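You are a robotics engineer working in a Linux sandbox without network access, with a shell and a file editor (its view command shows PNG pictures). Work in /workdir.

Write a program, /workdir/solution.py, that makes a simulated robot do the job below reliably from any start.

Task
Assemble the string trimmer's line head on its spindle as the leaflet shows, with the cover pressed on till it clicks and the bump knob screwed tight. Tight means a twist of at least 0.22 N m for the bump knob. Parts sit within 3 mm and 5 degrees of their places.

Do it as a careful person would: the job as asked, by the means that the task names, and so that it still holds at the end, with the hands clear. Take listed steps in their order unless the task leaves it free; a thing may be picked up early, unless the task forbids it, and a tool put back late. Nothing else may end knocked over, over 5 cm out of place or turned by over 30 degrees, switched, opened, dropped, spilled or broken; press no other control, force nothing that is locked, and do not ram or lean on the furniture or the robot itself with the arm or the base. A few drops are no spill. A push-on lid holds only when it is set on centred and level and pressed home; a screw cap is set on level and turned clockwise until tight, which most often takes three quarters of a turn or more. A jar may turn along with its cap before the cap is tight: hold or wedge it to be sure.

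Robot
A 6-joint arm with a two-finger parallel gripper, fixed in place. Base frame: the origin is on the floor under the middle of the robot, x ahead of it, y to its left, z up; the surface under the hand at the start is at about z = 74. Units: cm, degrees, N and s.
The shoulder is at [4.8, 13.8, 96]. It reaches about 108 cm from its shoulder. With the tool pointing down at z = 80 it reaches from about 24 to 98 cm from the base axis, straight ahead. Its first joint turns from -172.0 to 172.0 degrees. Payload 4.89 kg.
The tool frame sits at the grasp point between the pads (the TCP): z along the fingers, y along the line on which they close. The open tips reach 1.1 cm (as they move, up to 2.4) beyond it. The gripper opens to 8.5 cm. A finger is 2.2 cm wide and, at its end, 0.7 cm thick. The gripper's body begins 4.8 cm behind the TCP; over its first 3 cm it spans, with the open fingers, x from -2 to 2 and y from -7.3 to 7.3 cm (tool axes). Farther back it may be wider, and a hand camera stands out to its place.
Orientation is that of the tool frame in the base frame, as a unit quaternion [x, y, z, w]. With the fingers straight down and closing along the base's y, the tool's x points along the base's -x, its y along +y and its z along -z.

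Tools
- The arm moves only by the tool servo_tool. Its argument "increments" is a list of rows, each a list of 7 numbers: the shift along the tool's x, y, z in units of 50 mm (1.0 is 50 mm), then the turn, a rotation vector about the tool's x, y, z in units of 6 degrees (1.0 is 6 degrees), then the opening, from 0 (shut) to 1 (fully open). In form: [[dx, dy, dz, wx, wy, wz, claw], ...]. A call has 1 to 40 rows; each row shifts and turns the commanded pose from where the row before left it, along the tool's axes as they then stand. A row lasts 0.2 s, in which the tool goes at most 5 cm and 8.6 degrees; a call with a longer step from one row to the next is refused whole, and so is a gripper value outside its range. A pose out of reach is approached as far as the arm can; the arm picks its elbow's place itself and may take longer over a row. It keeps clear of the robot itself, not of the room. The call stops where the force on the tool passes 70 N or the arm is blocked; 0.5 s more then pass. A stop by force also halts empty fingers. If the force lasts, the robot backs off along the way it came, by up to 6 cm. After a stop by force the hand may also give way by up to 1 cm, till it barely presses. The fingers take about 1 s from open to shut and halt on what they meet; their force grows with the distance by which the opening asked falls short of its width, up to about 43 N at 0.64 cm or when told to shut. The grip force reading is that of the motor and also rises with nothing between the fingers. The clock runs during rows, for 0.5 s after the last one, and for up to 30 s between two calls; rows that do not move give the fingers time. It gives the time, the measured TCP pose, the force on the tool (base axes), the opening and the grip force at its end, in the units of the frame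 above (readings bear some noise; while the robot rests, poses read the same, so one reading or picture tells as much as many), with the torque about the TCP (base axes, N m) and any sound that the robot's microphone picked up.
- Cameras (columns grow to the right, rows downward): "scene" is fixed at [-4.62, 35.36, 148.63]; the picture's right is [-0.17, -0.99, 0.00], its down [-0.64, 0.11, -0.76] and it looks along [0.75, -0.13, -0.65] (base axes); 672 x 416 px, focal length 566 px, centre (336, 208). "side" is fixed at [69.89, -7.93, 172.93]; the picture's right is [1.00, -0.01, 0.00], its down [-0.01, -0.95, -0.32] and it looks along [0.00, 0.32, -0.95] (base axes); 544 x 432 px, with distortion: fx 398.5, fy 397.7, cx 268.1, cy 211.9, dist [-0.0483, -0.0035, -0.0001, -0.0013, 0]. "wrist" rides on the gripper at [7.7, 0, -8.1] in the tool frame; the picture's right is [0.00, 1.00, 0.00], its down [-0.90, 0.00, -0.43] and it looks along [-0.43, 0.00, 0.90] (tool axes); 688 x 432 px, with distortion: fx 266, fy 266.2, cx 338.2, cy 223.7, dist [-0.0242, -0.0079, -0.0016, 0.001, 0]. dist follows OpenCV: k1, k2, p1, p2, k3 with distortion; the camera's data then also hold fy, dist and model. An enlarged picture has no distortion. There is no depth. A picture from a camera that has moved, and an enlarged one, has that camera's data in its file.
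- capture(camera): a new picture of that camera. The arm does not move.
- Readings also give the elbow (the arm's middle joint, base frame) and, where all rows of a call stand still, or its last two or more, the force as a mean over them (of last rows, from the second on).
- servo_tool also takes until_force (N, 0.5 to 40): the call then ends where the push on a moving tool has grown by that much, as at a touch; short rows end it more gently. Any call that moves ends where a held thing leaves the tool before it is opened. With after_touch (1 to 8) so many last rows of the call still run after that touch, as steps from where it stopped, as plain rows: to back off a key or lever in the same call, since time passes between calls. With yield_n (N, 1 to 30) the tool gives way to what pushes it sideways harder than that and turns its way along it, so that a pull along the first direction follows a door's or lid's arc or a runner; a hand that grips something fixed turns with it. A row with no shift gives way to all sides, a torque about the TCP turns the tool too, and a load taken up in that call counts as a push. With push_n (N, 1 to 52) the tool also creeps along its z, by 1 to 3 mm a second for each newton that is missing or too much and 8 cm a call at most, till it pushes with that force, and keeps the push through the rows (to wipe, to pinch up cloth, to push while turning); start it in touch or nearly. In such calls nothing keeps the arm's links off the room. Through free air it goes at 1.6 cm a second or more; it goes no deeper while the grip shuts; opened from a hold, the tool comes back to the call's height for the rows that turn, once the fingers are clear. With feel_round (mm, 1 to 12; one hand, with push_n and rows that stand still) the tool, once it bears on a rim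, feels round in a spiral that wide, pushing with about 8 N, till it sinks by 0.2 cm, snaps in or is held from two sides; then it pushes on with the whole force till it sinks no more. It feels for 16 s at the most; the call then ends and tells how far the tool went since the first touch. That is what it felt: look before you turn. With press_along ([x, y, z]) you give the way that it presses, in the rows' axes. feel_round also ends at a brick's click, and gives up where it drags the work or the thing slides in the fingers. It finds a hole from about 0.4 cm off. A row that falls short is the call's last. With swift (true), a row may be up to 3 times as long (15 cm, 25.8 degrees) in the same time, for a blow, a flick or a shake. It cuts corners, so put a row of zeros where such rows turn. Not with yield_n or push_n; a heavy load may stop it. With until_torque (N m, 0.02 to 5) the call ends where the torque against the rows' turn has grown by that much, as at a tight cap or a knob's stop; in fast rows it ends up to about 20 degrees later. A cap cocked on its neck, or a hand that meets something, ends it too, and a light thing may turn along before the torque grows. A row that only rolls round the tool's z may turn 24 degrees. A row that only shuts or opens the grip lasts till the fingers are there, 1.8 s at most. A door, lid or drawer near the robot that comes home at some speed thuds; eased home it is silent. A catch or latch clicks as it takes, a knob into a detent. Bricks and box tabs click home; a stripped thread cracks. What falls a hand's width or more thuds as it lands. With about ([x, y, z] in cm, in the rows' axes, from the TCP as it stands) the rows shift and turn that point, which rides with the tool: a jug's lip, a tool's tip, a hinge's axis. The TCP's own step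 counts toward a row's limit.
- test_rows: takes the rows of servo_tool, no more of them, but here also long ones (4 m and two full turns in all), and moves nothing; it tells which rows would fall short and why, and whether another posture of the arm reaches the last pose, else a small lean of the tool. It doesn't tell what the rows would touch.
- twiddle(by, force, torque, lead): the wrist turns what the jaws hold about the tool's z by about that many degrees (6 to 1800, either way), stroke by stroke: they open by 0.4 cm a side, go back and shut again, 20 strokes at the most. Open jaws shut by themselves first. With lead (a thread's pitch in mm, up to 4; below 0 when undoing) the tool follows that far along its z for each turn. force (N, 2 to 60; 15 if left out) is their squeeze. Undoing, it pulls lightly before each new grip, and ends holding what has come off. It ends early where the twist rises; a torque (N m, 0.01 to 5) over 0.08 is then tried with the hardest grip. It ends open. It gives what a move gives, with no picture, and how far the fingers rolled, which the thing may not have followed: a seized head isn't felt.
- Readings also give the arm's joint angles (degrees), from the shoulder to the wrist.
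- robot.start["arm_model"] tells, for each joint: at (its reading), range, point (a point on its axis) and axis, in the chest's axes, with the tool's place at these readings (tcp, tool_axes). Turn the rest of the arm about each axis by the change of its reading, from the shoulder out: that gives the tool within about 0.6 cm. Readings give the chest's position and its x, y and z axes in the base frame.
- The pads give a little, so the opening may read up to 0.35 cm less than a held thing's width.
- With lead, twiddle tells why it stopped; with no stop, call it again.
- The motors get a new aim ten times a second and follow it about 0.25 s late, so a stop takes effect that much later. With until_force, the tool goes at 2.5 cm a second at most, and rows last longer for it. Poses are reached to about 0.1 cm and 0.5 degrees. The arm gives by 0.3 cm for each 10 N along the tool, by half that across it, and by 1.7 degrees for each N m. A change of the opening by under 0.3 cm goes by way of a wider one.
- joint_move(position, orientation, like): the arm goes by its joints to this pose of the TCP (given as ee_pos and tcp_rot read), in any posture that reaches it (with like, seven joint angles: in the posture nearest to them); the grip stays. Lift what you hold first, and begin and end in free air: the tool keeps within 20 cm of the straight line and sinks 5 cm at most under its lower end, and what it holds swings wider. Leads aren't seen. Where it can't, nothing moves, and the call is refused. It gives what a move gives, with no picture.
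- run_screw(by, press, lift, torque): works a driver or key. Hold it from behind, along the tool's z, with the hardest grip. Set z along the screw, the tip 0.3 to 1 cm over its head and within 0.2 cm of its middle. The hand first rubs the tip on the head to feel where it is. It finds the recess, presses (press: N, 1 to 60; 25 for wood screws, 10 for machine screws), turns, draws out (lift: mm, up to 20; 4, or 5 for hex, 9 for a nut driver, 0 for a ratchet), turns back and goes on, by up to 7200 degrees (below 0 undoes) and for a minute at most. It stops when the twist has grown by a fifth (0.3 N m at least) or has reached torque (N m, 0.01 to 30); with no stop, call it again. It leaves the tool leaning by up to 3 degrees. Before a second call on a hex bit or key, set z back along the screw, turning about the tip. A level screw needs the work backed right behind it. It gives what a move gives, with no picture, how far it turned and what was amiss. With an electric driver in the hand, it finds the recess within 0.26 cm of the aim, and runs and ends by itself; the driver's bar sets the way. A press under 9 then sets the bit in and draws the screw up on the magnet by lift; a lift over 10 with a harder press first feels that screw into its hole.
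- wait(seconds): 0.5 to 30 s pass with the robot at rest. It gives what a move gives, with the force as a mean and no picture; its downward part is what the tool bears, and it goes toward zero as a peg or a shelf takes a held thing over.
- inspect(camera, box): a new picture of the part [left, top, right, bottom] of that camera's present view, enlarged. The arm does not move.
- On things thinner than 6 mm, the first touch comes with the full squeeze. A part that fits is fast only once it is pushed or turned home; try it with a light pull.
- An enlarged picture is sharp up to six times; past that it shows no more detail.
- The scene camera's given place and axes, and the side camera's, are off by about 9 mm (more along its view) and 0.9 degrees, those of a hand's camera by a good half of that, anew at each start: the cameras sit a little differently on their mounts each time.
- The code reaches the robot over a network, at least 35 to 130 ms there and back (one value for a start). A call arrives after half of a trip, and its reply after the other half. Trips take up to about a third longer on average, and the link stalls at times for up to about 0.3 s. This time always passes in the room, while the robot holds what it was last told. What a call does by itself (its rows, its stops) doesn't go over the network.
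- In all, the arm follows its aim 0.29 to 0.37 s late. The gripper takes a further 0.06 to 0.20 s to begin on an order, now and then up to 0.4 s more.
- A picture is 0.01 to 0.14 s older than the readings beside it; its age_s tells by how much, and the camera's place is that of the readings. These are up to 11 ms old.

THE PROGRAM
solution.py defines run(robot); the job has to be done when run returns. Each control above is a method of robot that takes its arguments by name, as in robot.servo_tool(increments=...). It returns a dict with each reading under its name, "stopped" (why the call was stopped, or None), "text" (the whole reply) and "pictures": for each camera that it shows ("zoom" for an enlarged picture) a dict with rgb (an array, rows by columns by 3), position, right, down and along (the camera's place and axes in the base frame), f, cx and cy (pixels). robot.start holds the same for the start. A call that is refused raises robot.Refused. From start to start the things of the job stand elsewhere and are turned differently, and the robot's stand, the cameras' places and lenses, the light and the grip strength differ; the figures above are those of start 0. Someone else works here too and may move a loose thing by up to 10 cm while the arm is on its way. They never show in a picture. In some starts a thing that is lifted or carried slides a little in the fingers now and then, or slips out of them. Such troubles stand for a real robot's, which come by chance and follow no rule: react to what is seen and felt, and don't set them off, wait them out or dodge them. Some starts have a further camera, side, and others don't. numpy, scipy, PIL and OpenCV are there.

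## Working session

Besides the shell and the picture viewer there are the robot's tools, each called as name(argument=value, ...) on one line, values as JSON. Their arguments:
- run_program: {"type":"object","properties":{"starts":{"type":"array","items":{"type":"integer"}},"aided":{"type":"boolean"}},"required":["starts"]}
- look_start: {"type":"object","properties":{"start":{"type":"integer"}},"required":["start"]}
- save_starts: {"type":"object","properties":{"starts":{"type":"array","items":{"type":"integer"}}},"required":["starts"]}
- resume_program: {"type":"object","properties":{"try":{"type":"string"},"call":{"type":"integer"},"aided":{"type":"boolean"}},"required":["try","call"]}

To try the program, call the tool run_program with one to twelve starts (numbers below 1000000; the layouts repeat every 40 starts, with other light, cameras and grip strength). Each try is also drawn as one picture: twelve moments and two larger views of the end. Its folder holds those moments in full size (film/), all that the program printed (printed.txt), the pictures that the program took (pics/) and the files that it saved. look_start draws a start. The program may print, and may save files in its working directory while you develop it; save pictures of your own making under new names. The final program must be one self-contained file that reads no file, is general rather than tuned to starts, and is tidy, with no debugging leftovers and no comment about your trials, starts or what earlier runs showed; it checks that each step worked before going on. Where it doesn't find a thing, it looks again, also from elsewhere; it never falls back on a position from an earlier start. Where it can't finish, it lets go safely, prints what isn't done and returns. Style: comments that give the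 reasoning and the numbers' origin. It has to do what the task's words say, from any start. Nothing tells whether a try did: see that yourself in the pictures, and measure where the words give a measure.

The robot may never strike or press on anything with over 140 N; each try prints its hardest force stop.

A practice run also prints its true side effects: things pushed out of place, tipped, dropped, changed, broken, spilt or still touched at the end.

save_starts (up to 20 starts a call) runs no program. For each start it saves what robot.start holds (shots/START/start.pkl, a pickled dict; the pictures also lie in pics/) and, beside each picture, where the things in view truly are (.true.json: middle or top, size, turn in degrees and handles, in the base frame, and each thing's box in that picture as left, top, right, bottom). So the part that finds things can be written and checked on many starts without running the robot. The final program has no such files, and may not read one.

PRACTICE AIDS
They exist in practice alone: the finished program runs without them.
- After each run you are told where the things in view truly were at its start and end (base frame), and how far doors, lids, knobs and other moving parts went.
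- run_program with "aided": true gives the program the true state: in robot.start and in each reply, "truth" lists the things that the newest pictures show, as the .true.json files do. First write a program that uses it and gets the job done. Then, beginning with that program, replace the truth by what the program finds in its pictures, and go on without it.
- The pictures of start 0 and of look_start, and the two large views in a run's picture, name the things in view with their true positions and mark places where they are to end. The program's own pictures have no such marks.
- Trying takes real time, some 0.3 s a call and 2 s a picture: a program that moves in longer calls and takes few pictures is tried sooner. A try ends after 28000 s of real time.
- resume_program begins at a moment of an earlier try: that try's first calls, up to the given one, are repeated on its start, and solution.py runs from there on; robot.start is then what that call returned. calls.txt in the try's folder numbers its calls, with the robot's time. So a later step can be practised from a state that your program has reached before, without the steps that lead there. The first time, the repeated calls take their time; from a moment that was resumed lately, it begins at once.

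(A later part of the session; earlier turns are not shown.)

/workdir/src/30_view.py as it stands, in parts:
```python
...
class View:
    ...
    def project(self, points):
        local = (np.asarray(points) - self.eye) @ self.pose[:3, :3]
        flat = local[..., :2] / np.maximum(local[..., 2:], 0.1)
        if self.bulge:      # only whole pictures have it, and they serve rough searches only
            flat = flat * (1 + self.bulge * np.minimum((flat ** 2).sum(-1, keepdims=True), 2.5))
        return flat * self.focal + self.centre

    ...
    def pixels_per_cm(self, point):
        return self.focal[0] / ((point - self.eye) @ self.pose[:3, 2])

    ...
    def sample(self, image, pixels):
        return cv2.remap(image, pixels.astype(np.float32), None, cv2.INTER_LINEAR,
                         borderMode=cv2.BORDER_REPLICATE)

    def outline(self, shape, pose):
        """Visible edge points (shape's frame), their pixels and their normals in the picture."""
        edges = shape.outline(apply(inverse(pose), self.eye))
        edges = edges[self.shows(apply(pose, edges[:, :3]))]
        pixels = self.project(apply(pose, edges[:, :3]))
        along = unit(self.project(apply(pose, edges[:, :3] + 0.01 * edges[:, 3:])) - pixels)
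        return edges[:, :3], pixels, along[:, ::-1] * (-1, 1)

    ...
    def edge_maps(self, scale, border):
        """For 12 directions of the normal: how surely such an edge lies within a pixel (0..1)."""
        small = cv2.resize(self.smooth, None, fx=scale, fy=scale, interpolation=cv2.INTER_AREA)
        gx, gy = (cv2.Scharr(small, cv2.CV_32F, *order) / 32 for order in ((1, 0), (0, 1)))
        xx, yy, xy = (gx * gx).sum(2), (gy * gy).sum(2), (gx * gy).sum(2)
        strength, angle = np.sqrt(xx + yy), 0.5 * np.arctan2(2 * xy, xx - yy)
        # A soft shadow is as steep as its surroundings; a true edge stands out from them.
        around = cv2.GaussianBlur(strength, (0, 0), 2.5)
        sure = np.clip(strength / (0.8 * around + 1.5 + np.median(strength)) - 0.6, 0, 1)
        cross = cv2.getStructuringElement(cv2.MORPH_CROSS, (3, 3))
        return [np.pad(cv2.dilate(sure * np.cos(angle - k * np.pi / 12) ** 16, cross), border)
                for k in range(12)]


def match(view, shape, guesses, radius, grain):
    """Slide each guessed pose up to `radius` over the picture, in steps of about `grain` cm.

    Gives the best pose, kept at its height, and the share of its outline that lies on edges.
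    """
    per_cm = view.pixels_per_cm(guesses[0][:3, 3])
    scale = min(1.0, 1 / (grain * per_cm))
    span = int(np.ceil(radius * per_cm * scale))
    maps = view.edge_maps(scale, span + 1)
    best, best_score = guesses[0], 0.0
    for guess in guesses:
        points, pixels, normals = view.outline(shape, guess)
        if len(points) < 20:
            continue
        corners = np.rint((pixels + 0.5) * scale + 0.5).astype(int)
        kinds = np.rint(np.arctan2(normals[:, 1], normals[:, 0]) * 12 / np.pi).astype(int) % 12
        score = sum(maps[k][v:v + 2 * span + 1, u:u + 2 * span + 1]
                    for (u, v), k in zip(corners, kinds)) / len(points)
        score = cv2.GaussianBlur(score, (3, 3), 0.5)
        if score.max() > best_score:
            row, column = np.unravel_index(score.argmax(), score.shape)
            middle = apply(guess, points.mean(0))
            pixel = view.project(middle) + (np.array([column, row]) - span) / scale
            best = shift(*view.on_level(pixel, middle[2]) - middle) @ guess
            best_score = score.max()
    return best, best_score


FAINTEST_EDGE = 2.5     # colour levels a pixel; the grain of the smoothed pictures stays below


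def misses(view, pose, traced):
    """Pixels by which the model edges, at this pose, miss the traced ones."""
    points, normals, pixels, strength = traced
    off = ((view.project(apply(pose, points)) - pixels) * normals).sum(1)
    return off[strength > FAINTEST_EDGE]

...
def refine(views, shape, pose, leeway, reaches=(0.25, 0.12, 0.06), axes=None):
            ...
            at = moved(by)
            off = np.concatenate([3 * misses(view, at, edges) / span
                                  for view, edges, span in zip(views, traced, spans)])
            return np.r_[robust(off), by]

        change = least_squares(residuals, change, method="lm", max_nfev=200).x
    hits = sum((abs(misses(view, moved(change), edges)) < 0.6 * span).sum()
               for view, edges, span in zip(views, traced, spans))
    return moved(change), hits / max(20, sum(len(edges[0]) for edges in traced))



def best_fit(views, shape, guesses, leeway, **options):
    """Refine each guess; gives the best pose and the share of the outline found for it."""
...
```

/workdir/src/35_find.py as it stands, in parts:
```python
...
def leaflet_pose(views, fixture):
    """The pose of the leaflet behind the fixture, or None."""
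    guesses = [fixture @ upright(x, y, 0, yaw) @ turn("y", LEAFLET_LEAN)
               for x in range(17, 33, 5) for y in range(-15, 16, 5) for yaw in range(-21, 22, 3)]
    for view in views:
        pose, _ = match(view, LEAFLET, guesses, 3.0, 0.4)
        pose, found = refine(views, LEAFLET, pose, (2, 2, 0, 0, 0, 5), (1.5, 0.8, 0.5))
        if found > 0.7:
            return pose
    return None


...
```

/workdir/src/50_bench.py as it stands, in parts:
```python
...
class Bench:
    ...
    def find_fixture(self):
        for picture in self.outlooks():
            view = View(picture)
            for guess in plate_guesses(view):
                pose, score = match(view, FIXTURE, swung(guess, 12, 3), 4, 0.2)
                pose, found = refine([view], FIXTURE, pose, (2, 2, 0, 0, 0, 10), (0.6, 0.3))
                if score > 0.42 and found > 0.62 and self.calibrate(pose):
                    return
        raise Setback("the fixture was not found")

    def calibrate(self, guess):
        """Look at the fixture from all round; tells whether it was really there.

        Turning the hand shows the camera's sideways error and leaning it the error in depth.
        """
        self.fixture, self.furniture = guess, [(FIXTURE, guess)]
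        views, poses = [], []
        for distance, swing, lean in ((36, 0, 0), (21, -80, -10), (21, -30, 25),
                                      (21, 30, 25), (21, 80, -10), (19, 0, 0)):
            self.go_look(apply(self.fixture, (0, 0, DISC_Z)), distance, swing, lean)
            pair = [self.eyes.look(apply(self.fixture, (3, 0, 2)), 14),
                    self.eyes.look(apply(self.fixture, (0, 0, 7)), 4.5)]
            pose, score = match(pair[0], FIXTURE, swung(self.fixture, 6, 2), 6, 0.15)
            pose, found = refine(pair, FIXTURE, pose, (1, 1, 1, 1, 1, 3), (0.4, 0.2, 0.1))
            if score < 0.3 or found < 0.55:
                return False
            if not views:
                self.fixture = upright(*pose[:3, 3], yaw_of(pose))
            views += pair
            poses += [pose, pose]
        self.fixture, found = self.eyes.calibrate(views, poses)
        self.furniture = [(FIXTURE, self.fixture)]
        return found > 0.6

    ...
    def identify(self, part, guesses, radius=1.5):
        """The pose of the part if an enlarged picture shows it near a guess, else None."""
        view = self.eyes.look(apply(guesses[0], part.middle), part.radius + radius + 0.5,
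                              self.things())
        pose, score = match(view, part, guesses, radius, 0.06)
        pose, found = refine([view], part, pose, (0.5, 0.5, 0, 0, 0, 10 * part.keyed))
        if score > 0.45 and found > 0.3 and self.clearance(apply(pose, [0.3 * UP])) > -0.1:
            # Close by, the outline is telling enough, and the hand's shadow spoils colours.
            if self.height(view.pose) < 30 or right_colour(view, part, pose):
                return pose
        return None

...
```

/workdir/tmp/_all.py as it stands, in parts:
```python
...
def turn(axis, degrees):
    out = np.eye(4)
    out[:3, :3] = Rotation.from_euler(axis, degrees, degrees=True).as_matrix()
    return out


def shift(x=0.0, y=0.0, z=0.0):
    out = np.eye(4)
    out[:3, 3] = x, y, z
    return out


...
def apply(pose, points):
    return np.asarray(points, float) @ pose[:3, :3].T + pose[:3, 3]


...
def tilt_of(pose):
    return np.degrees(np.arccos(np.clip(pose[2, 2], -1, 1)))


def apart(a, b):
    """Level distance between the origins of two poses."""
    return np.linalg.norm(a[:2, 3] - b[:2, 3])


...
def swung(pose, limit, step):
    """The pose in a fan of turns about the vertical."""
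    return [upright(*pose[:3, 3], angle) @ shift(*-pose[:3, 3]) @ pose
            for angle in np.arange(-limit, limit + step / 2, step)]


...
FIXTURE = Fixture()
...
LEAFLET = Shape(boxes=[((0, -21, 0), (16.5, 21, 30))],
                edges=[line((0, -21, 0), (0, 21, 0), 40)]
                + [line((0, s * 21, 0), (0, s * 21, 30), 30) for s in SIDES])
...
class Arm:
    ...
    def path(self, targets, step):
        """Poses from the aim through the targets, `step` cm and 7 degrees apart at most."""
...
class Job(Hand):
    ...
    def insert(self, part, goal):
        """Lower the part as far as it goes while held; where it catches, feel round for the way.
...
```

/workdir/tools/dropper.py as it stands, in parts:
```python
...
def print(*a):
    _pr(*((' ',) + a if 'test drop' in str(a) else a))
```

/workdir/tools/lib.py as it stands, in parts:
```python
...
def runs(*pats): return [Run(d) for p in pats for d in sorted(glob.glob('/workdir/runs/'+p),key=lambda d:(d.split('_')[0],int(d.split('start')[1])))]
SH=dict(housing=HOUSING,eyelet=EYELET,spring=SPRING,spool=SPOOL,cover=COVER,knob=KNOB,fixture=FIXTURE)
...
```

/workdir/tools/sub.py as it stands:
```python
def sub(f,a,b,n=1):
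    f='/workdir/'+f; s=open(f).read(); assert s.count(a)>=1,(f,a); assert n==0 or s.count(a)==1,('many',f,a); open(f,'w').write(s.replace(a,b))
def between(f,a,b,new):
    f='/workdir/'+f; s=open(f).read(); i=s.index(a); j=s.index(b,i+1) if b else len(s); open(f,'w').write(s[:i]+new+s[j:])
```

```bash
cd /workdir && cat tools/t_slip.py; cat tools/t_seat.py; cut -c1-220 runs/018_start40/verbose.txt
```

```text
import sys; sys.path.insert(0,'/workdir/tools')
from lib import *
for r in runs(*sys.argv[1:]):
    for i,(n,k,rep) in enumerate(r.log):
        if 'left the tool' in str(rep.get('stopped')):
            p=r.reading(i-1); pose=shift(*p['ee_pos']); pose[:3,:3]=Rotation.from_quat(p['tcp_rot']).as_matrix(); p0=pose.copy()
            name=[e for e in r.ev if e['kind']=='fit' and e['call']<=i][-1]['shape']
            F=lambda q:apply(inverse(r.fix),q).round(1)
            print(r.name,i,name,rep['stopped'][:18],'of',len(k['increments']),'from',F(p['ee_pos']),'to',F(rep['ee_pos']),'dt %.1f'%(rep['time']-p['time']),'w',rep['gripper_width'],rep.get('heard'))
            for j in range(i+1,min(i+30,len(r.log))):
                T=[t for t in r.log[j][2].get('truth',[]) if TN.get(t['name']) is SH[name]]
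                if len(T)>(name=='eyelet'): print('     ',j,[(F(t['centre']),t['tilt']) for t in T]); break
import sys; sys.path.insert(0,'/workdir/tools')
from lib import *
R={}
for r in runs('016*','017*'):
    things=[(FIXTURE,r.fix)]; seen=set()
    for e in r.ev:
        if e['kind']=='refine' and e['where'][-1]=='fit' and e['calls'][0] not in seen:
            seen.add(e['calls'][0]); part=SH[e['shape']]; goal=raised(e['guess'],-0.05)
            vs=[r.view(c) for c in e['calls']]
            for v in vs: v.screens+=[] if part is EYELET else things
            for dz in (0,-0.4,-0.8):
                g=raised(goal,dz)
                p,f=refine(vs,EYELET_TOP if part is EYELET else part,g,(0.1,0.1,0.3,0,0,3*part.keyed))
                R.setdefault((part.name,dz),[]).append([apart(p,g),p[2,3]-g[2,3],f,f>0.55 and np.linalg.norm((p-g)[:3,3])<0.3])
            things=things+[(part,goal)]
for k,v in R.items():
    v=np.array(v); print(k,'mean',v.mean(0).round(2),'min',v.min(0).round(2)[:3],'max',v.max(0).round(2)[:3])
[18]  CAL True (68.59 27.49 73.93 y44.9 t0.0) []
[24]  leaflet ['(21.53 -2.52 0.00 y-0.8 t28.0)']
[24]  FIT housing
[39]    survey 15 calls housing(5,31) spring(-9,5) eyelet(6,23) eyelet(-16,20) cover(8,-14) spool(-8,-25) knob(-12,-10)
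[39]    hold lean 0 swing 88 w 2.4 room 6.68 proper True
     #42 t62 servo {'until_force': 5} [49.85, 53.49, 81.08] F [0.0, -0.1, -0.7] w 4.4 {}
     #45 t65 servo {'until_force': 5} [49.94, 53.26, 77.91] F [-0.1, 0.3, 0.1] w 4.4 {}
[52]    watch housing h12.51 [ 0.    0.   -0.01] [-0.   0.  -0.1] [0.89, 0.5, 0.3, 0.89] 
     #53 t76 servo {'until_force': 5} [68.43, 27.6, 89.49] F [-0.1, -0.5, -1.2] w 2.41 {}
     #59 t85 servo {'until_force': 5} [68.59, 27.61, 87.68] F [0.1, -0.3, 0.1] w 2.41 {'stopped': "stopped in row 11: the force on the tool changed by as much as was asked; the commanded pose now lies on the row's line, 
[60]    watch housing h9.61 [-0. -0. -0.] [-0.  0.  0.] [0.89, 0.49, 0.3, 0.84] 
     #61 t92 servo {'push_n': 8, 'feel_round': 3} [68.51, 27.52, 83.07] F [-0.7, -0.3, 0.1] w 2.41 {'stopped': 'stopped in row 6: it sank and bears again, or is held from two sides; the commanded pose is now the measured
[62]    watch housing h5.01 [ 0.  0. -0.] [ 0.  0. -0.] [0.89, 0.35, 0.38, 0.9] 
[68]    seat housing [-0.04 -0.01 -0.01] 0.96 True
[68]  FIT eyelet
[68]    hold lean 0 swing -9 w 0.8 room 11.21 proper True
     #71 t113 servo {'until_force': 5} [56.45, 48.23, 78.72] F [0.5, -0.6, -0.7] w 2.75 {}
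     #74 t115 servo {'until_force': 5} [56.43, 48.34, 77.38] F [0.0, -0.3, 0.2] w 2.75 {}
[80]    watch eyelet h9.95 [0.   0.   0.03] [-0. -0. -0.] [0.92, 0.97, 0.6, 0.99] 
     #81 t125 servo {'until_force': 5} [72.17, 23.97, 86.05] F [0.1, 0.6, 0.2] w 0.79 {}
     #84 t129 servo {'until_force': 5} [72.03, 24.09, 84.63] F [0.6, 0.3, -0.4] w 0.79 {}
[85]    watch eyelet h7.11 [ 0.    0.   -0.04] [0. 0. 0.] [0.69, 0.58, 0.49, 0.75] 
[91]    seat eyelet [-0.04 -0.01 -0.04] 0.98 True
[91]  FIT eyelet
[91]    hold lean 0 swing -29 w 0.8 room 11.72 proper True
     #94 t149 servo {'until_force': 5} [43.31, 29.74, 78.96] F [-0.1, 0.5, 0.0] w 2.77 {}
     #96 t151 servo {'until_force': 5} [43.32, 29.85, 77.5] F [0.1, -0.3, 0.4] w 2.77 {}
[102]    watch eyelet h9.92 [ 0.   -0.   -0.03] [ 0.  0. -0.] [0.98, 0.68, 0.55, 0.95] 
     #103 t160 servo {'until_force': 5} [64.99, 31.05, 86.08] F [0.1, -0.2, 0.1] w 0.78 {}
     #106 t164 servo {'until_force': 5} [65.05, 31.06, 84.59] F [0.0, 0.4, 2.1] w 0.78 {}
[107]    watch eyelet h7.13 [-0.    0.   -0.01] [ 0. -0.  0.] [0.65, 0.49, 0.42, 0.64] 
[113]    seat eyelet [ 0.04  0.06 -0.05] 0.86 True
[113]  FIT spring
[113]    hold lean 0 swing 0 w 3.5 room 1.51 proper True
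     #116 t182 servo {'until_force': 5} [58.55, 24.89, 78.24] F [0.5, 0.1, 0.2] w 5.43 {}
     #118 t184 servo {'until_force': 5} [58.63, 24.93, 76.55] F [1.3, 0.6, -0.6] w 5.43 {}
[123]    watch spring h12.37 [ 0. -0. -0.] [ 0. -0.  0.] [0.99, 0.59, 0.62, 0.92] 
     #124 t192 servo {'until_force': 5} [68.63, 27.58, 86.18] F [-1.3, 0.0, -0.4] w 3.43 {}
     #125 t198 servo {'until_force': 5} [68.66, 27.52, 81.98] F [-0.1, 0.5, -0.6] w 3.43 {'stopped': "stopped in row 23: the force on the tool changed by as much as was asked; the commanded pose now lies on the row's lin
[126]    watch spring h5.39 [-0.   -0.    0.01] [-0.  0.  0.] [0.95, 0.76, 0.81, 0.89] 
[132]    seat spring [ 0.06 -0.03 -0.1 ] 0.84 True
[132]  FIT spool
[132]    hold lean 0 swing 0 w 3.8 room 9.20 proper True
     #135 t217 servo {'until_force': 5} [80.5, 3.83, 80.82] F [0.5, 0.3, -0.1] w 5.82 {}
     #137 t219 servo {'until_force': 5} [80.61, 3.81, 78.54] F [-0.5, -0.8, 0.4] w 5.82 {}
[143]    watch spool h12.37 [ 0.  0. -0.] [-0. -0. -0.] [0.86, 0.41, 0.26, 0.87] 
     #144 t229 servo {'until_force': 5} [68.71, 27.6, 88.24] F [0.5, 0.2, -0.7] w 3.77 {}
     #146 t235 servo {'until_force': 5} [68.58, 27.58, 84.55] F [0.7, 0.3, 0.3] w 3.77 {'stopped': "stopped in row 20: the force on the tool changed by as much as was asked; the commanded pose now lies on the row's line,
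[147]    watch spool h5.79 [-0. -0. -0.] [-0.  0.  0.] [0.88, 0.36, 0.3, 0.95] 
[153]    seat spool [-0.04 -0.01  0.  ] 0.9 True
[153]  FIT cover
[153]    hold lean 0 swing 0 w 5.0 room 2.43 proper True
     #156 t254 servo {'until_force': 5} [83.99, 23.63, 78.51] F [0.5, 0.6, 0.3] w 7.06 {}
     #160 t258 servo {'until_force': 5} [84.04, 23.66, 77.23] F [1.1, -0.5, 0.5] w 7.06 {}
[165]    watch cover h12.51 [-0.    0.    0.01] [ 0.  0. -0.] [0.84, 0.83, 0.29, 0.85] 
     #166 t267 servo {'until_force': 5} [68.7, 27.54, 86.67] F [-0.4, 0.9, -0.5] w 5.08 {}
     #169 t272 servo {'until_force': 5} [68.55, 27.65, 84.85] F [1.4, -1.8, -0.8] w 5.03 {'stopped': "stopped in row 11: the force on the tool changed by as much as was asked; the commanded pose now lies on the row's lin
[170]    watch cover h7.59 [-0.    0.    0.02] [ 0. -0. -0.] [0.72, 0.73, 0.36, 0.65] 
     #171 t274 servo {'push_n': 20} [68.55, 27.65, 84.83] F [-1.9, -5.0, 20.3] w 5.03 {'mean force': [-2.07, -4.81, 16.67]}
[177]    seat cover [-0.06  0.07 -0.04] 0.9 True
[177]  FIT knob
[177]    hold lean 0 swing 0 w 4.1 room 4.44 proper True
     #180 t294 servo {'until_force': 5} [67.48, 12.07, 79.07] F [-0.8, 0.3, -0.4] w 6.11 {}
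     #182 t296 servo {'until_force': 5} [67.5, 11.92, 76.23] F [0.8, 0.1, -0.7] w 6.11 {}
[188]    watch knob h12.51 [ 0. -0.  0.] [-0. -0. -0.] [0.74, 0.68, 0.29, 0.7] 
     #189 t304 servo {'until_force': 5} [68.73, 27.58, 87.68] F [1.2, 0.2, -0.8] w 4.18 {}
     #191 t307 servo {'until_force': 5} [68.58, 27.55, 87.0] F [-0.7, -0.2, 0.6] w 4.18 {'stopped': "stopped in row 5: the force on the tool changed by as much as was asked; the commanded pose now lies on the row's line,
[192]    watch knob h10.54 [-0.   -0.    0.03] [-0.  0.  0.] [0.75, 0.59, 0.39, 0.72] 
     #193 t311 servo {'push_n': 8} [68.58, 27.59, 86.96] F [-1.7, -0.6, 8.0] w 4.18 {}
     #194 t354 twidd {'by': 600, 'force': 30, 'torque': 0.35, 'lead': 1.25} [68.56, 27.57, 86.83] F [-0.6, 0.2, 0.4] w 6.15 {'mean force': [0.07, -0.06, -0.24], 'fingers rolled': 600.0, 'strokes': 4}
     #196 t408 twidd {'by': 600, 'force': 30, 'torque': 0.35, 'lead': 1.25} [68.66, 27.6, 86.45] F [0.0, 0.6, 0.2] w 6.15 {'mean force': [-0.01, -0.08, 0.21], 'fingers rolled': 600.0, 'strokes': 5}
     #199 t455 twidd {'by': 600, 'force': 30, 'torque': 0.35, 'lead': 1.25} [68.58, 27.54, 86.45] F [-0.2, -0.6, 0.7] w 6.15 {'mean force': [0.02, -0.07, -0.08], 'fingers rolled': 600.0, 'strokes': 5}
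     #201 t494 twidd {'by': 600, 'force': 30, 'torque': 0.35, 'lead': 1.25} [68.61, 27.59, 86.55] F [0.0, -0.3, -0.3] w 6.2 {'stopped': 'the twist at the wrist rose to the torque asked for', 'mean force': [-0.17, 0.06, -
[207]    seat knob [-0.04 -0.01 -0.  ] 0.76 True
[207] The line head is assembled, with the cover latched and the knob tight.
[208] cpu 19.5 calls 209 time 508.0
```

```bash
cd /workdir && python tools/t_slip.py '01[4-9]*' 2>&1 | cut -c1-220
```

```text
Traceback (most recent call last):
  File "/workdir/tools/t_slip.py", line 7, in <module>
    name=[e for e in r.ev if e['kind']=='fit' and e['call']<=i][-1]['shape']
         ~~~~~~~~~~~~~~~~~~~~~~~~~~~~~~~~~~~~~~~~~~~~~~~~~~~~~~^^^^
IndexError: list index out of range
```

```bash
cd /workdir && python tools/t_slip.py '01[7-9]*' 2>&1 | cut -c1-220
```

```text
017_start9 150 cover stopped in row 8:  of 16 from [ -7.1 -15.8   3.2] to [ -5.2 -11.5  13.1] dt 2.3 w 0.0 None
      151 [(array([ -6.6, -15.4,   1. ]), 0)]
018_start3 197 knob stopped in row 9:  of 16 from [-11.3 -12.1   2.5] to [-7.6 -8.2 11.8] dt 2.5 w 0.0 None
      198 [(array([-8.2, -5.7,  1.1]), 0)]
018_start6 105 eyelet stopped in row 13: of 13 from [-10.1  12.    3.4] to [-0.1  5.  13.2] dt 3.5 w 0.0 None
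      106 [(array([-4.2,  7.9,  1.1]), 0), (array([ 0.1, -5. ,  7.3]), 0)]
018_start13 90 eyelet stopped in row 12: of 21 from [-6.1 33.1  3.5] to [-3.2 19.6  8.6] dt 3.1 w 0.0 None
      91 [(array([ 0.1, -5. ,  7.2]), 0), (array([-4. , 26.4,  1. ]), 0)]
018_start41 130 spring stopped in row 7:  of 17 from [17.4 -5.9  2.6] to [12.9 -4.5  8.6] dt 2.4 w 0.0 None
      131 [(array([17.1, -8.9,  0.7]), 0)]
018_start41 211 cover stopped in row 10: of 10 from [ 13.9 -37.5   3.5] to [  4.3 -33.    8.5] dt 3.3 w 0.02 None
      212 [(array([  8. , -34.4,   1. ]), 0)]
018_start41 238 cover stopped in row 8:  of 8 from [  7.6 -34.5   3.4] to [  4.7 -33.    8.5] dt 2.7 w 0.01 None
      239 [(array([  6.4, -34.1,   1. ]), 0)]
018_start42 157 spool stopped in row 11: of 15 from [-11.2   7.5   4.8] to [-5.2  3.6 17. ] dt 3.1 w 0.0 thud
      158 [(array([-10.1,   8.8,   2. ]), 0)]
018_start43 116 eyelet stopped in row 8:  of 20 from [-10.1 -20.9   3.6] to [ -7.2 -13.6   8.7] dt 2.4 w 0.01 None
      117 [(array([-10.1, -20.8,   1. ]), 0), (array([ 0.1, -4.9,  7.2]), 0)]
018_start43 199 spool stopped in row 8:  of 24 from [  2.6 -34.1   4.8] to [  2.  -26.4   9.7] dt 2.5 w 0.02 None
      200 [(array([  2.1, -35.2,   2. ]), 0)]
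018_start44 55 housing stopped in row 9:  of 24 from [ 1.6 34.3  4.1] to [ 1.2 25.7  9.2] dt 2.5 w 0.0 None
      56 [(array([ 1.8, 31.4,  2.1]), 0)]
018_start45 180 spool stopped in row 9:  of 27 from [ -9.7 -40.1   4.7] to [ -7.4 -31.1   9.9] dt 2.6 w 0.01 None
      181 [(array([ -8.7, -35.5,   2. ]), 0)]
018_start46 98 eyelet stopped in row 18: of 26 from [-9.1  8.9  3.5] to [-9.7 10.6  8.6] dt 4.3 w 0.03 None
      99 [(array([-9.5, 10.4,  1.1]), 0), (array([-0.1, -5.1,  7.3]), 0)]
019_start51 172 spring stopped in row 7:  of 14 from [-1.  12.3  2.6] to [-0.7  9.  12.3] dt 2.2 w 0.0 None
      173 [(array([-1. , 12.2,  0.7]), 0)]
019_start51 264 cover stopped in row 8:  of 15 from [  4.5 -13.3   3.3] to [ 2.9 -8.7 14.9] dt 2.4 w 0.02 None
      265 [(array([  4.5, -13.4,   1. ]), 0)]
```

```bash
cd /workdir && grep -l TILT runs/01[6-9]*/verbose.txt; grep -n -A14 "TILT" runs/019_start52/verbose.txt | cut -c1-200 | head -60; grep -v "^     #" runs/019_start54/verbose.txt | cut -c1-200 | head -30
```

```text
runs/019_start49/verbose.txt
runs/019_start50/verbose.txt
runs/019_start52/verbose.txt
runs/019_start54/verbose.txt
runs/019_start55/verbose.txt
11:[79]    survey 21 calls housing(-11,33) spring(2,14) eyelet(-8,25) TILT 90 eyelet(7,10) cover(11,-13) knob(-5,-15) spool(8,-33)
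12-[79]    hold lean 0 swing -11 w 2.4 room 5.73 proper True
13-     #82 t122 servo {'until_force': 5} [40.82, 53.76, 81.16] F [-0.2, 0.1, 0.2] w 4.41 {}
14-     #84 t124 servo {'until_force': 5} [40.88, 53.78, 78.07] F [-0.3, 0.1, 0.7] w 4.41 {}
15-[89]    watch housing h12.36 [-0. -0. -0.] [ 0. -0. -0.] [0.94, 0.87, 0.34, 0.94] 
16-     #90 t133 servo {'until_force': 5} [72.22, 38.25, 89.33] F [-0.1, 0.5, -1.4] w 2.39 {}
17-     #97 t142 servo {'until_force': 5} [72.13, 38.29, 88.12] F [0.8, -0.7, -0.8] w 2.39 {'stopped': "stopped in row 9: the force on the tool changed by as much as was asked; the commanded pose now 
18-[98]    watch housing h10.04 [ 0.  0. -0.] [ 0. -0.  0.] [0.94, 0.67, 0.31, 0.94] 
19-     #99 t149 servo {'push_n': 8, 'feel_round': 3} [72.12, 38.26, 83.1] F [0.2, 0.1, 0.0] w 2.39 {'stopped': 'stopped in row 6: it sank and bears again, or is held from two sides; the commanded pos
20-[100]    watch housing h5.03 [ 0.  0. -0.] [0.  0.  0.1] [0.97, 0.94, 0.38, 0.97] 
21-[106]    seat housing [-0.03  0.05 -0.05] 0.96 True
22-[106]  FIT eyelet
23-[106]    hold lean 37 swing -59 w 2.2 room 5.56 proper False
24-     #109 t173 servo {'until_force': 5} [52.03, 48.76, 77.89] F [0.2, -0.6, -0.4] w 4.27 {}
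25-     #112 t176 servo {'until_force': 5} [51.1, 48.66, 76.77] F [0.0, 0.4, 0.0] w 4.27 {}
[18]  CAL True (58.04 -8.93 73.96 y-0.1 t0.0) []
[24]  leaflet ['(19.67 -2.39 0.00 y1.9 t28.0)']
[24]  FIT housing
[46]    survey 22 calls housing(2,14) spring(-9,7) eyelet(7,23) eyelet(-7,6) TILT 90 cover(6,-16) spool(0,-34) knob(25,-29)
[46]    hold lean 0 swing 15 w 2.4 room 3.54 proper True
[56]    watch housing h12.49 [ 0. -0.  0.] [0.  0.  0.1] [0.89, 0.82, 0.3, 0.88] 
[60]    watch housing h4.99 [-0.    0.    0.01] [ 0. -0. -0.] [0.92, 0.91, 0.29, 0.92] 
[66]    seat housing [ 0.04  0.04 -0.01] 0.94 True
[66]  FIT eyelet
[66]    hold lean 0 swing 59 w 0.8 room 8.09 proper True
[78]    watch eyelet h9.72 [ 0.  0. -0.] [-0.  0. -0.] [0.92, 0.66, 0.57, 0.98] 
[82]    watch eyelet h7.12 [0. 0. 0.] [-0.  0. -0.] [0.67, 0.5, 0.47, 0.68] 
[88]    seat eyelet [ 0.01  0.01 -0.01] 0.96 True
[88]  FIT eyelet
[88] Trying again: the hand cannot get at the eyelet
[88]  FIT eyelet
[116]    survey 28 calls spring(-9,7) cover(6,-16) spool(0,-34) eyelet(-6,-6) knob(25,-29)
[116]    hold lean 0 swing 55 w 0.8 room 0.51 proper True
[127]    watch eyelet h9.71 [ 0. -0. -0.] [ 0.  0. -0.] [0.92, 0.96, 0.45, 0.96] 
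[130]    watch eyelet h7.17 [-0.    0.   -0.01] [ 0. -0.  0.] [0.72, 0.5, 0.44, 0.86] 
[136]    seat eyelet [ 0.01 -0.02 -0.01] 0.78 True
[136]  FIT spring
[136]    hold lean 0 swing 0 w 3.5 room 1.46 proper True
[153] DROP spring 6 14 [([-7.2, 4.3, 1.7], 90)]
[153]   Trying again: a move was cut short (test drop)
[154]  FIT spring
[239]    survey 85 calls cover(6,-16) spool(0,-34) knob(25,-29)
[239] Trying again: the spring was not found
[239]  FIT spring
[326]    survey 87 calls cover(6,-16) spool(0,-34) knob(25,-29)
```

```bash
cd /workdir && sed -n 22,50p runs/019_start52/verbose.txt | cut -c1-170; sed -n 1,10p runs/019_start52/verbose.txt | cut -c1-170
```

```text
[106]  FIT eyelet
[106]    hold lean 37 swing -59 w 2.2 room 5.56 proper False
     #109 t173 servo {'until_force': 5} [52.03, 48.76, 77.89] F [0.2, -0.6, -0.4] w 4.27 {}
     #112 t176 servo {'until_force': 5} [51.1, 48.66, 76.77] F [0.0, 0.4, 0.0] w 4.27 {}
[119]    watch eyelet h4.82 [ 0.    0.   -0.01] [0. 0. 0.] [0.83, 0.38, 0.28, 0.93] 
     #120 t194 servo {'until_force': 3} [49.57, 46.45, 77.16] F [0.5, -0.2, 1.0] w 2.2 {}
     #121 t196 servo {'until_force': 3} [49.72, 46.2, 76.56] F [0.1, 0.2, 1.0] w 2.2 {'stopped': "stopped in row 10: the force on the tool changed by as much as was asked
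[123]    hold lean 0 swing -0 w 0.8 room 10.48 proper True
     #126 t210 servo {'until_force': 5} [48.07, 47.92, 79.02] F [0.6, -0.5, 0.0] w 2.86 {}
     #128 t212 servo {'until_force': 5} [47.97, 47.96, 77.56] F [0.1, -0.2, 0.4] w 2.86 {}
[135] DROP eyelet 6 17 [([6.6, 9.8, 1.0], 0), ([-6.7, 17.6, 1.0], 180)]
[135]   Trying again: a move was cut short (test drop)
[136]  FIT eyelet
[136]    hold lean 0 swing 30 w 0.8 room 0.77 proper True
     #139 t227 servo {'until_force': 5} [69.73, 49.85, 78.92] F [-0.6, 0.5, -0.1] w 2.77 {}
     #142 t229 servo {'until_force': 5} [69.81, 49.76, 77.45] F [0.1, 0.4, 0.4] w 2.77 {}
[149]    watch eyelet h9.81 [ 0.    0.   -0.02] [-0.  0. -0.] [0.88, 0.56, 0.44, 0.89] 
     #150 t238 servo {'until_force': 5} [68.52, 41.77, 85.87] F [0.4, 0.3, 0.1] w 0.8 {}
     #154 t244 servo {'until_force': 5} [68.48, 41.69, 84.61] F [0.6, 0.4, 1.0] w 0.8 {}
[155]    watch eyelet h7.11 [-0.   -0.    0.01] [0. 0. 0.] [0.73, 0.74, 0.45, 0.79] 
[161]    seat eyelet [-0.03 -0.04 -0.04] 0.83 True
[161]  FIT eyelet
[178]    survey 17 calls spring(2,14) eyelet(-7,18) cover(11,-13) knob(-5,-15) spool(8,-33)
[178]    hold lean 0 swing 1 w 0.8 room 5.57 proper True
     #181 t287 servo {'until_force': 5} [54.83, 45.83, 79.06] F [-0.7, 0.7, 0.1] w 2.79 {}
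     #183 t288 servo {'until_force': 5} [54.83, 45.83, 77.6] F [0.2, 0.1, -0.4] w 2.79 {}
[190] DROP eyelet 5 18 [([2.0, 11.8, 1.0], 0)]
[190]   Trying again: a move was cut short (test drop)
[191]  FIT eyelet
[18]  CAL True (72.02 38.26 73.98 y45.4 t0.0) []
[24]  leaflet ['(25.88 -6.31 0.00 y1.6 t28.0)']
[24]  FIT housing
[43]    survey 19 calls housing(-3,33) spring(2,14) eyelet(-6,21) eyelet(7,10) cover(11,-13) knob(-5,-15) spool(8,-33)
[43]    hold lean 0 swing -45 w 2.4 room 7.85 proper True
     #46 t70 servo {'until_force': 5} [46.49, 59.78, 81.33] F [0.3, 0.3, -0.2] w 4.4 {}
     #49 t74 servo {'until_force': 5} [46.43, 59.76, 78.19] F [-0.1, 0.1, 0.4] w 4.4 {}
[58] DROP housing 18 23 [([-10.9, 33.0, 2.1], 0)]
[58]   Trying again: a move was cut short (test drop)
[58]  FIT housing
```

```bash
cd /workdir && cp -r src src_v1 && cat > tmp/e1.py <<'EOF'
import sys; sys.path.insert(0,'/workdir/tools')
from sub import *
between('src/30_view.py','''        return [np.pad(cv2.dilate''','FAINTEST_EDGE = ','''        return [np.pad(cv2.dilate(sure * np.cos(angle - k * np.pi / 12) ** 16, cross), border)
                for k in range(12)]

    def votes(self, shape, pose, shifts, scale, span):
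        """For each shift of the pose, how many outline points lie on edges; and of how many."""
        points, pixels, normals = self.outline(shape, pose)
        if not len(points):
            return np.zeros(shifts.shape[:2]), 0
        maps = self.edge_maps(scale, span + 1)
        corners = np.rint((pixels + 0.5) * scale + 0.5).astype(int)
        kinds = np.rint(np.arctan2(normals[:, 1], normals[:, 0]) * 12 / np.pi).astype(int) % 12
        hits = sum(maps[k][v:v + 2 * span + 1, u:u + 2 * span + 1]
                   for (u, v), k in zip(corners, kinds))
        middle = apply(pose, points.mean(0))
        offsets = (self.project(middle + shifts) - self.project(middle)) * scale
        return self.sample(np.pad(hits, 1), offsets + span + 1), len(points)


def match(views, shape, guesses, radius, grain, rise=0.0):
    """Try each guessed pose up to `radius` aside and `rise` up or down, in steps of `grain`.

    Gives the best pose and the share of its outline that lies on edges.
    """
    aside = np.linspace(-radius, radius, 2 * int(radius / grain) + 3)
    up = np.linspace(-rise, rise, int(rise / grain) + 1)
    shifts = np.stack(np.meshgrid(aside, aside, up), -1).reshape(len(aside), -1, 3)
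    scales = [min(1.0, 1 / (grain * view.pixels_per_cm(guesses[0][:3, 3]))) for view in views]
    span = int((radius + rise / 2) / grain) + 1
    best, best_score = guesses[0], 0.0
    for guess in guesses:
        hits, counts = zip(*(view.votes(shape, guess, shifts, scale, span)
                             for view, scale in zip(views, scales)))
        score = sum(hits) / max(sum(counts), FEWEST_POINTS * len(views))
        if score.max() > best_score:
            best, best_score = shift(*shifts.reshape(-1, 3)[score.argmax()]) @ guess, score.max()
    return best, best_score


FEWEST_POINTS = 40      # a smaller piece of an outline fits almost anywhere
''')
sub('src/30_view.py','''traced))



def best_fit''','''traced))


def best_fit''')
sub('src/35_find.py','match(view, LEAFLET','match([view], LEAFLET')
sub('src/50_bench.py','match(view, FIXTURE','match([view], FIXTURE')
sub('src/50_bench.py','match(pair[0], FIXTURE','match(pair[:1], FIXTURE')
sub('src/50_bench.py','match(view, part','match([view], part')
EOF
python tmp/e1.py && cat > tools/t_match2.py <<'EOF'
import sys,time; sys.path.insert(0,'/workdir/tools')
from lib import *
R={}; t0=time.time()
for r in runs(*sys.argv[1:]):
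    for e,f in zip(r.ev,r.ev[1:]):
        if e['kind']=='match' and e['shape'] in SH and e['shape']!='fixture' and e['score']>0.3:
            part=SH[e['shape']]; v=r.view(e['calls'][0]); v.screens.append((FIXTURE,r.fix))
            conf='confirm' in f['where']
            g=e['guess']@turn('z',(12 if conf else 87)*part.keyed)
            if tilt_of(g)>1 or tilt_of(e['pose'])>1: continue
            p,s=match([v],part,swung(g,(12 if conf else 87)*part.keyed,6),0.7 if conf and apart(g,e['pose'])<0.5 else 1.5,0.06)
            R.setdefault((part.name,conf,e['score']>0.5),[]).append([s-e['score'],apart(p,e['pose']),len(v.outline(part,p)[0]),s])
for k,v in sorted(R.items()):
    v=np.array(v); print(k,len(v),'mean',v.mean(0).round(2),'min',v.min(0).round(2),'max',v.max(0).round(2))
print(time.time()-t0)
EOF
python tools/t_match2.py '018*'
```

```text
('cover', False, np.True_) 26 mean [  0.01   0.03 188.31   0.85] min [ -0.01   0.   184.     0.76] max [  0.03   0.07 190.     0.9 ]
('cover', True, np.True_) 51 mean [  0.01   0.02 170.22   0.71] min [ -0.01   0.   160.     0.56] max [  0.02   0.1  186.     0.82]
('eyelet', False, np.False_) 2 mean [ -0.     0.03 139.5    0.33] min [ -0.     0.03 139.     0.3 ] max [ -0.     0.03 140.     0.35]
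('eyelet', False, np.True_) 30 mean [  0.01   0.02 145.47   0.64] min [ -0.01   0.   139.     0.52] max [  0.04   0.06 155.     0.75]
('eyelet', True, np.True_) 96 mean [  0.02   0.02 148.38   0.72] min [ -0.01   0.   137.     0.54] max [  0.03   0.07 155.     0.88]
('housing', False, np.True_) 13 mean [  0.     0.03 296.     0.8 ] min [ -0.01   0.   288.     0.72] max [  0.01   0.05 306.     0.86]
('housing', True, np.True_) 39 mean [  0.01   0.01 243.49   0.81] min [ -0.     0.   222.     0.77] max [  0.02   0.06 268.     0.86]
('knob', False, np.True_) 27 mean [ -0.     0.02 104.81   0.8 ] min [ -0.17   0.   102.     0.61] max [  0.02   0.06 116.     0.85]
('knob', True, np.True_) 39 mean [  0.01   0.03 109.15   0.79] min [ -0.     0.   100.     0.65] max [  0.02   0.09 114.     0.87]
('spool', False, np.True_) 24 mean [  0.     0.03 189.5    0.88] min [ -0.     0.   187.     0.79] max [  0.01   0.06 191.     0.91]
('spool', True, np.True_) 52 mean [  0.01   0.01 177.94   0.85] min [ -0.     0.   164.     0.77] max [  0.02   0.06 187.     0.92]
('spring', False, np.True_) 20 mean [  0.01   0.03 129.75   0.82] min [ -0.01   0.   127.     0.78] max [  0.02   0.07 137.     0.95]
('spring', True, np.True_) 40 mean [  0.01   0.02 127.55   0.82] min [  0.     0.   126.     0.74] max [  0.02   0.07 129.     0.92]
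36.98231077194214
```

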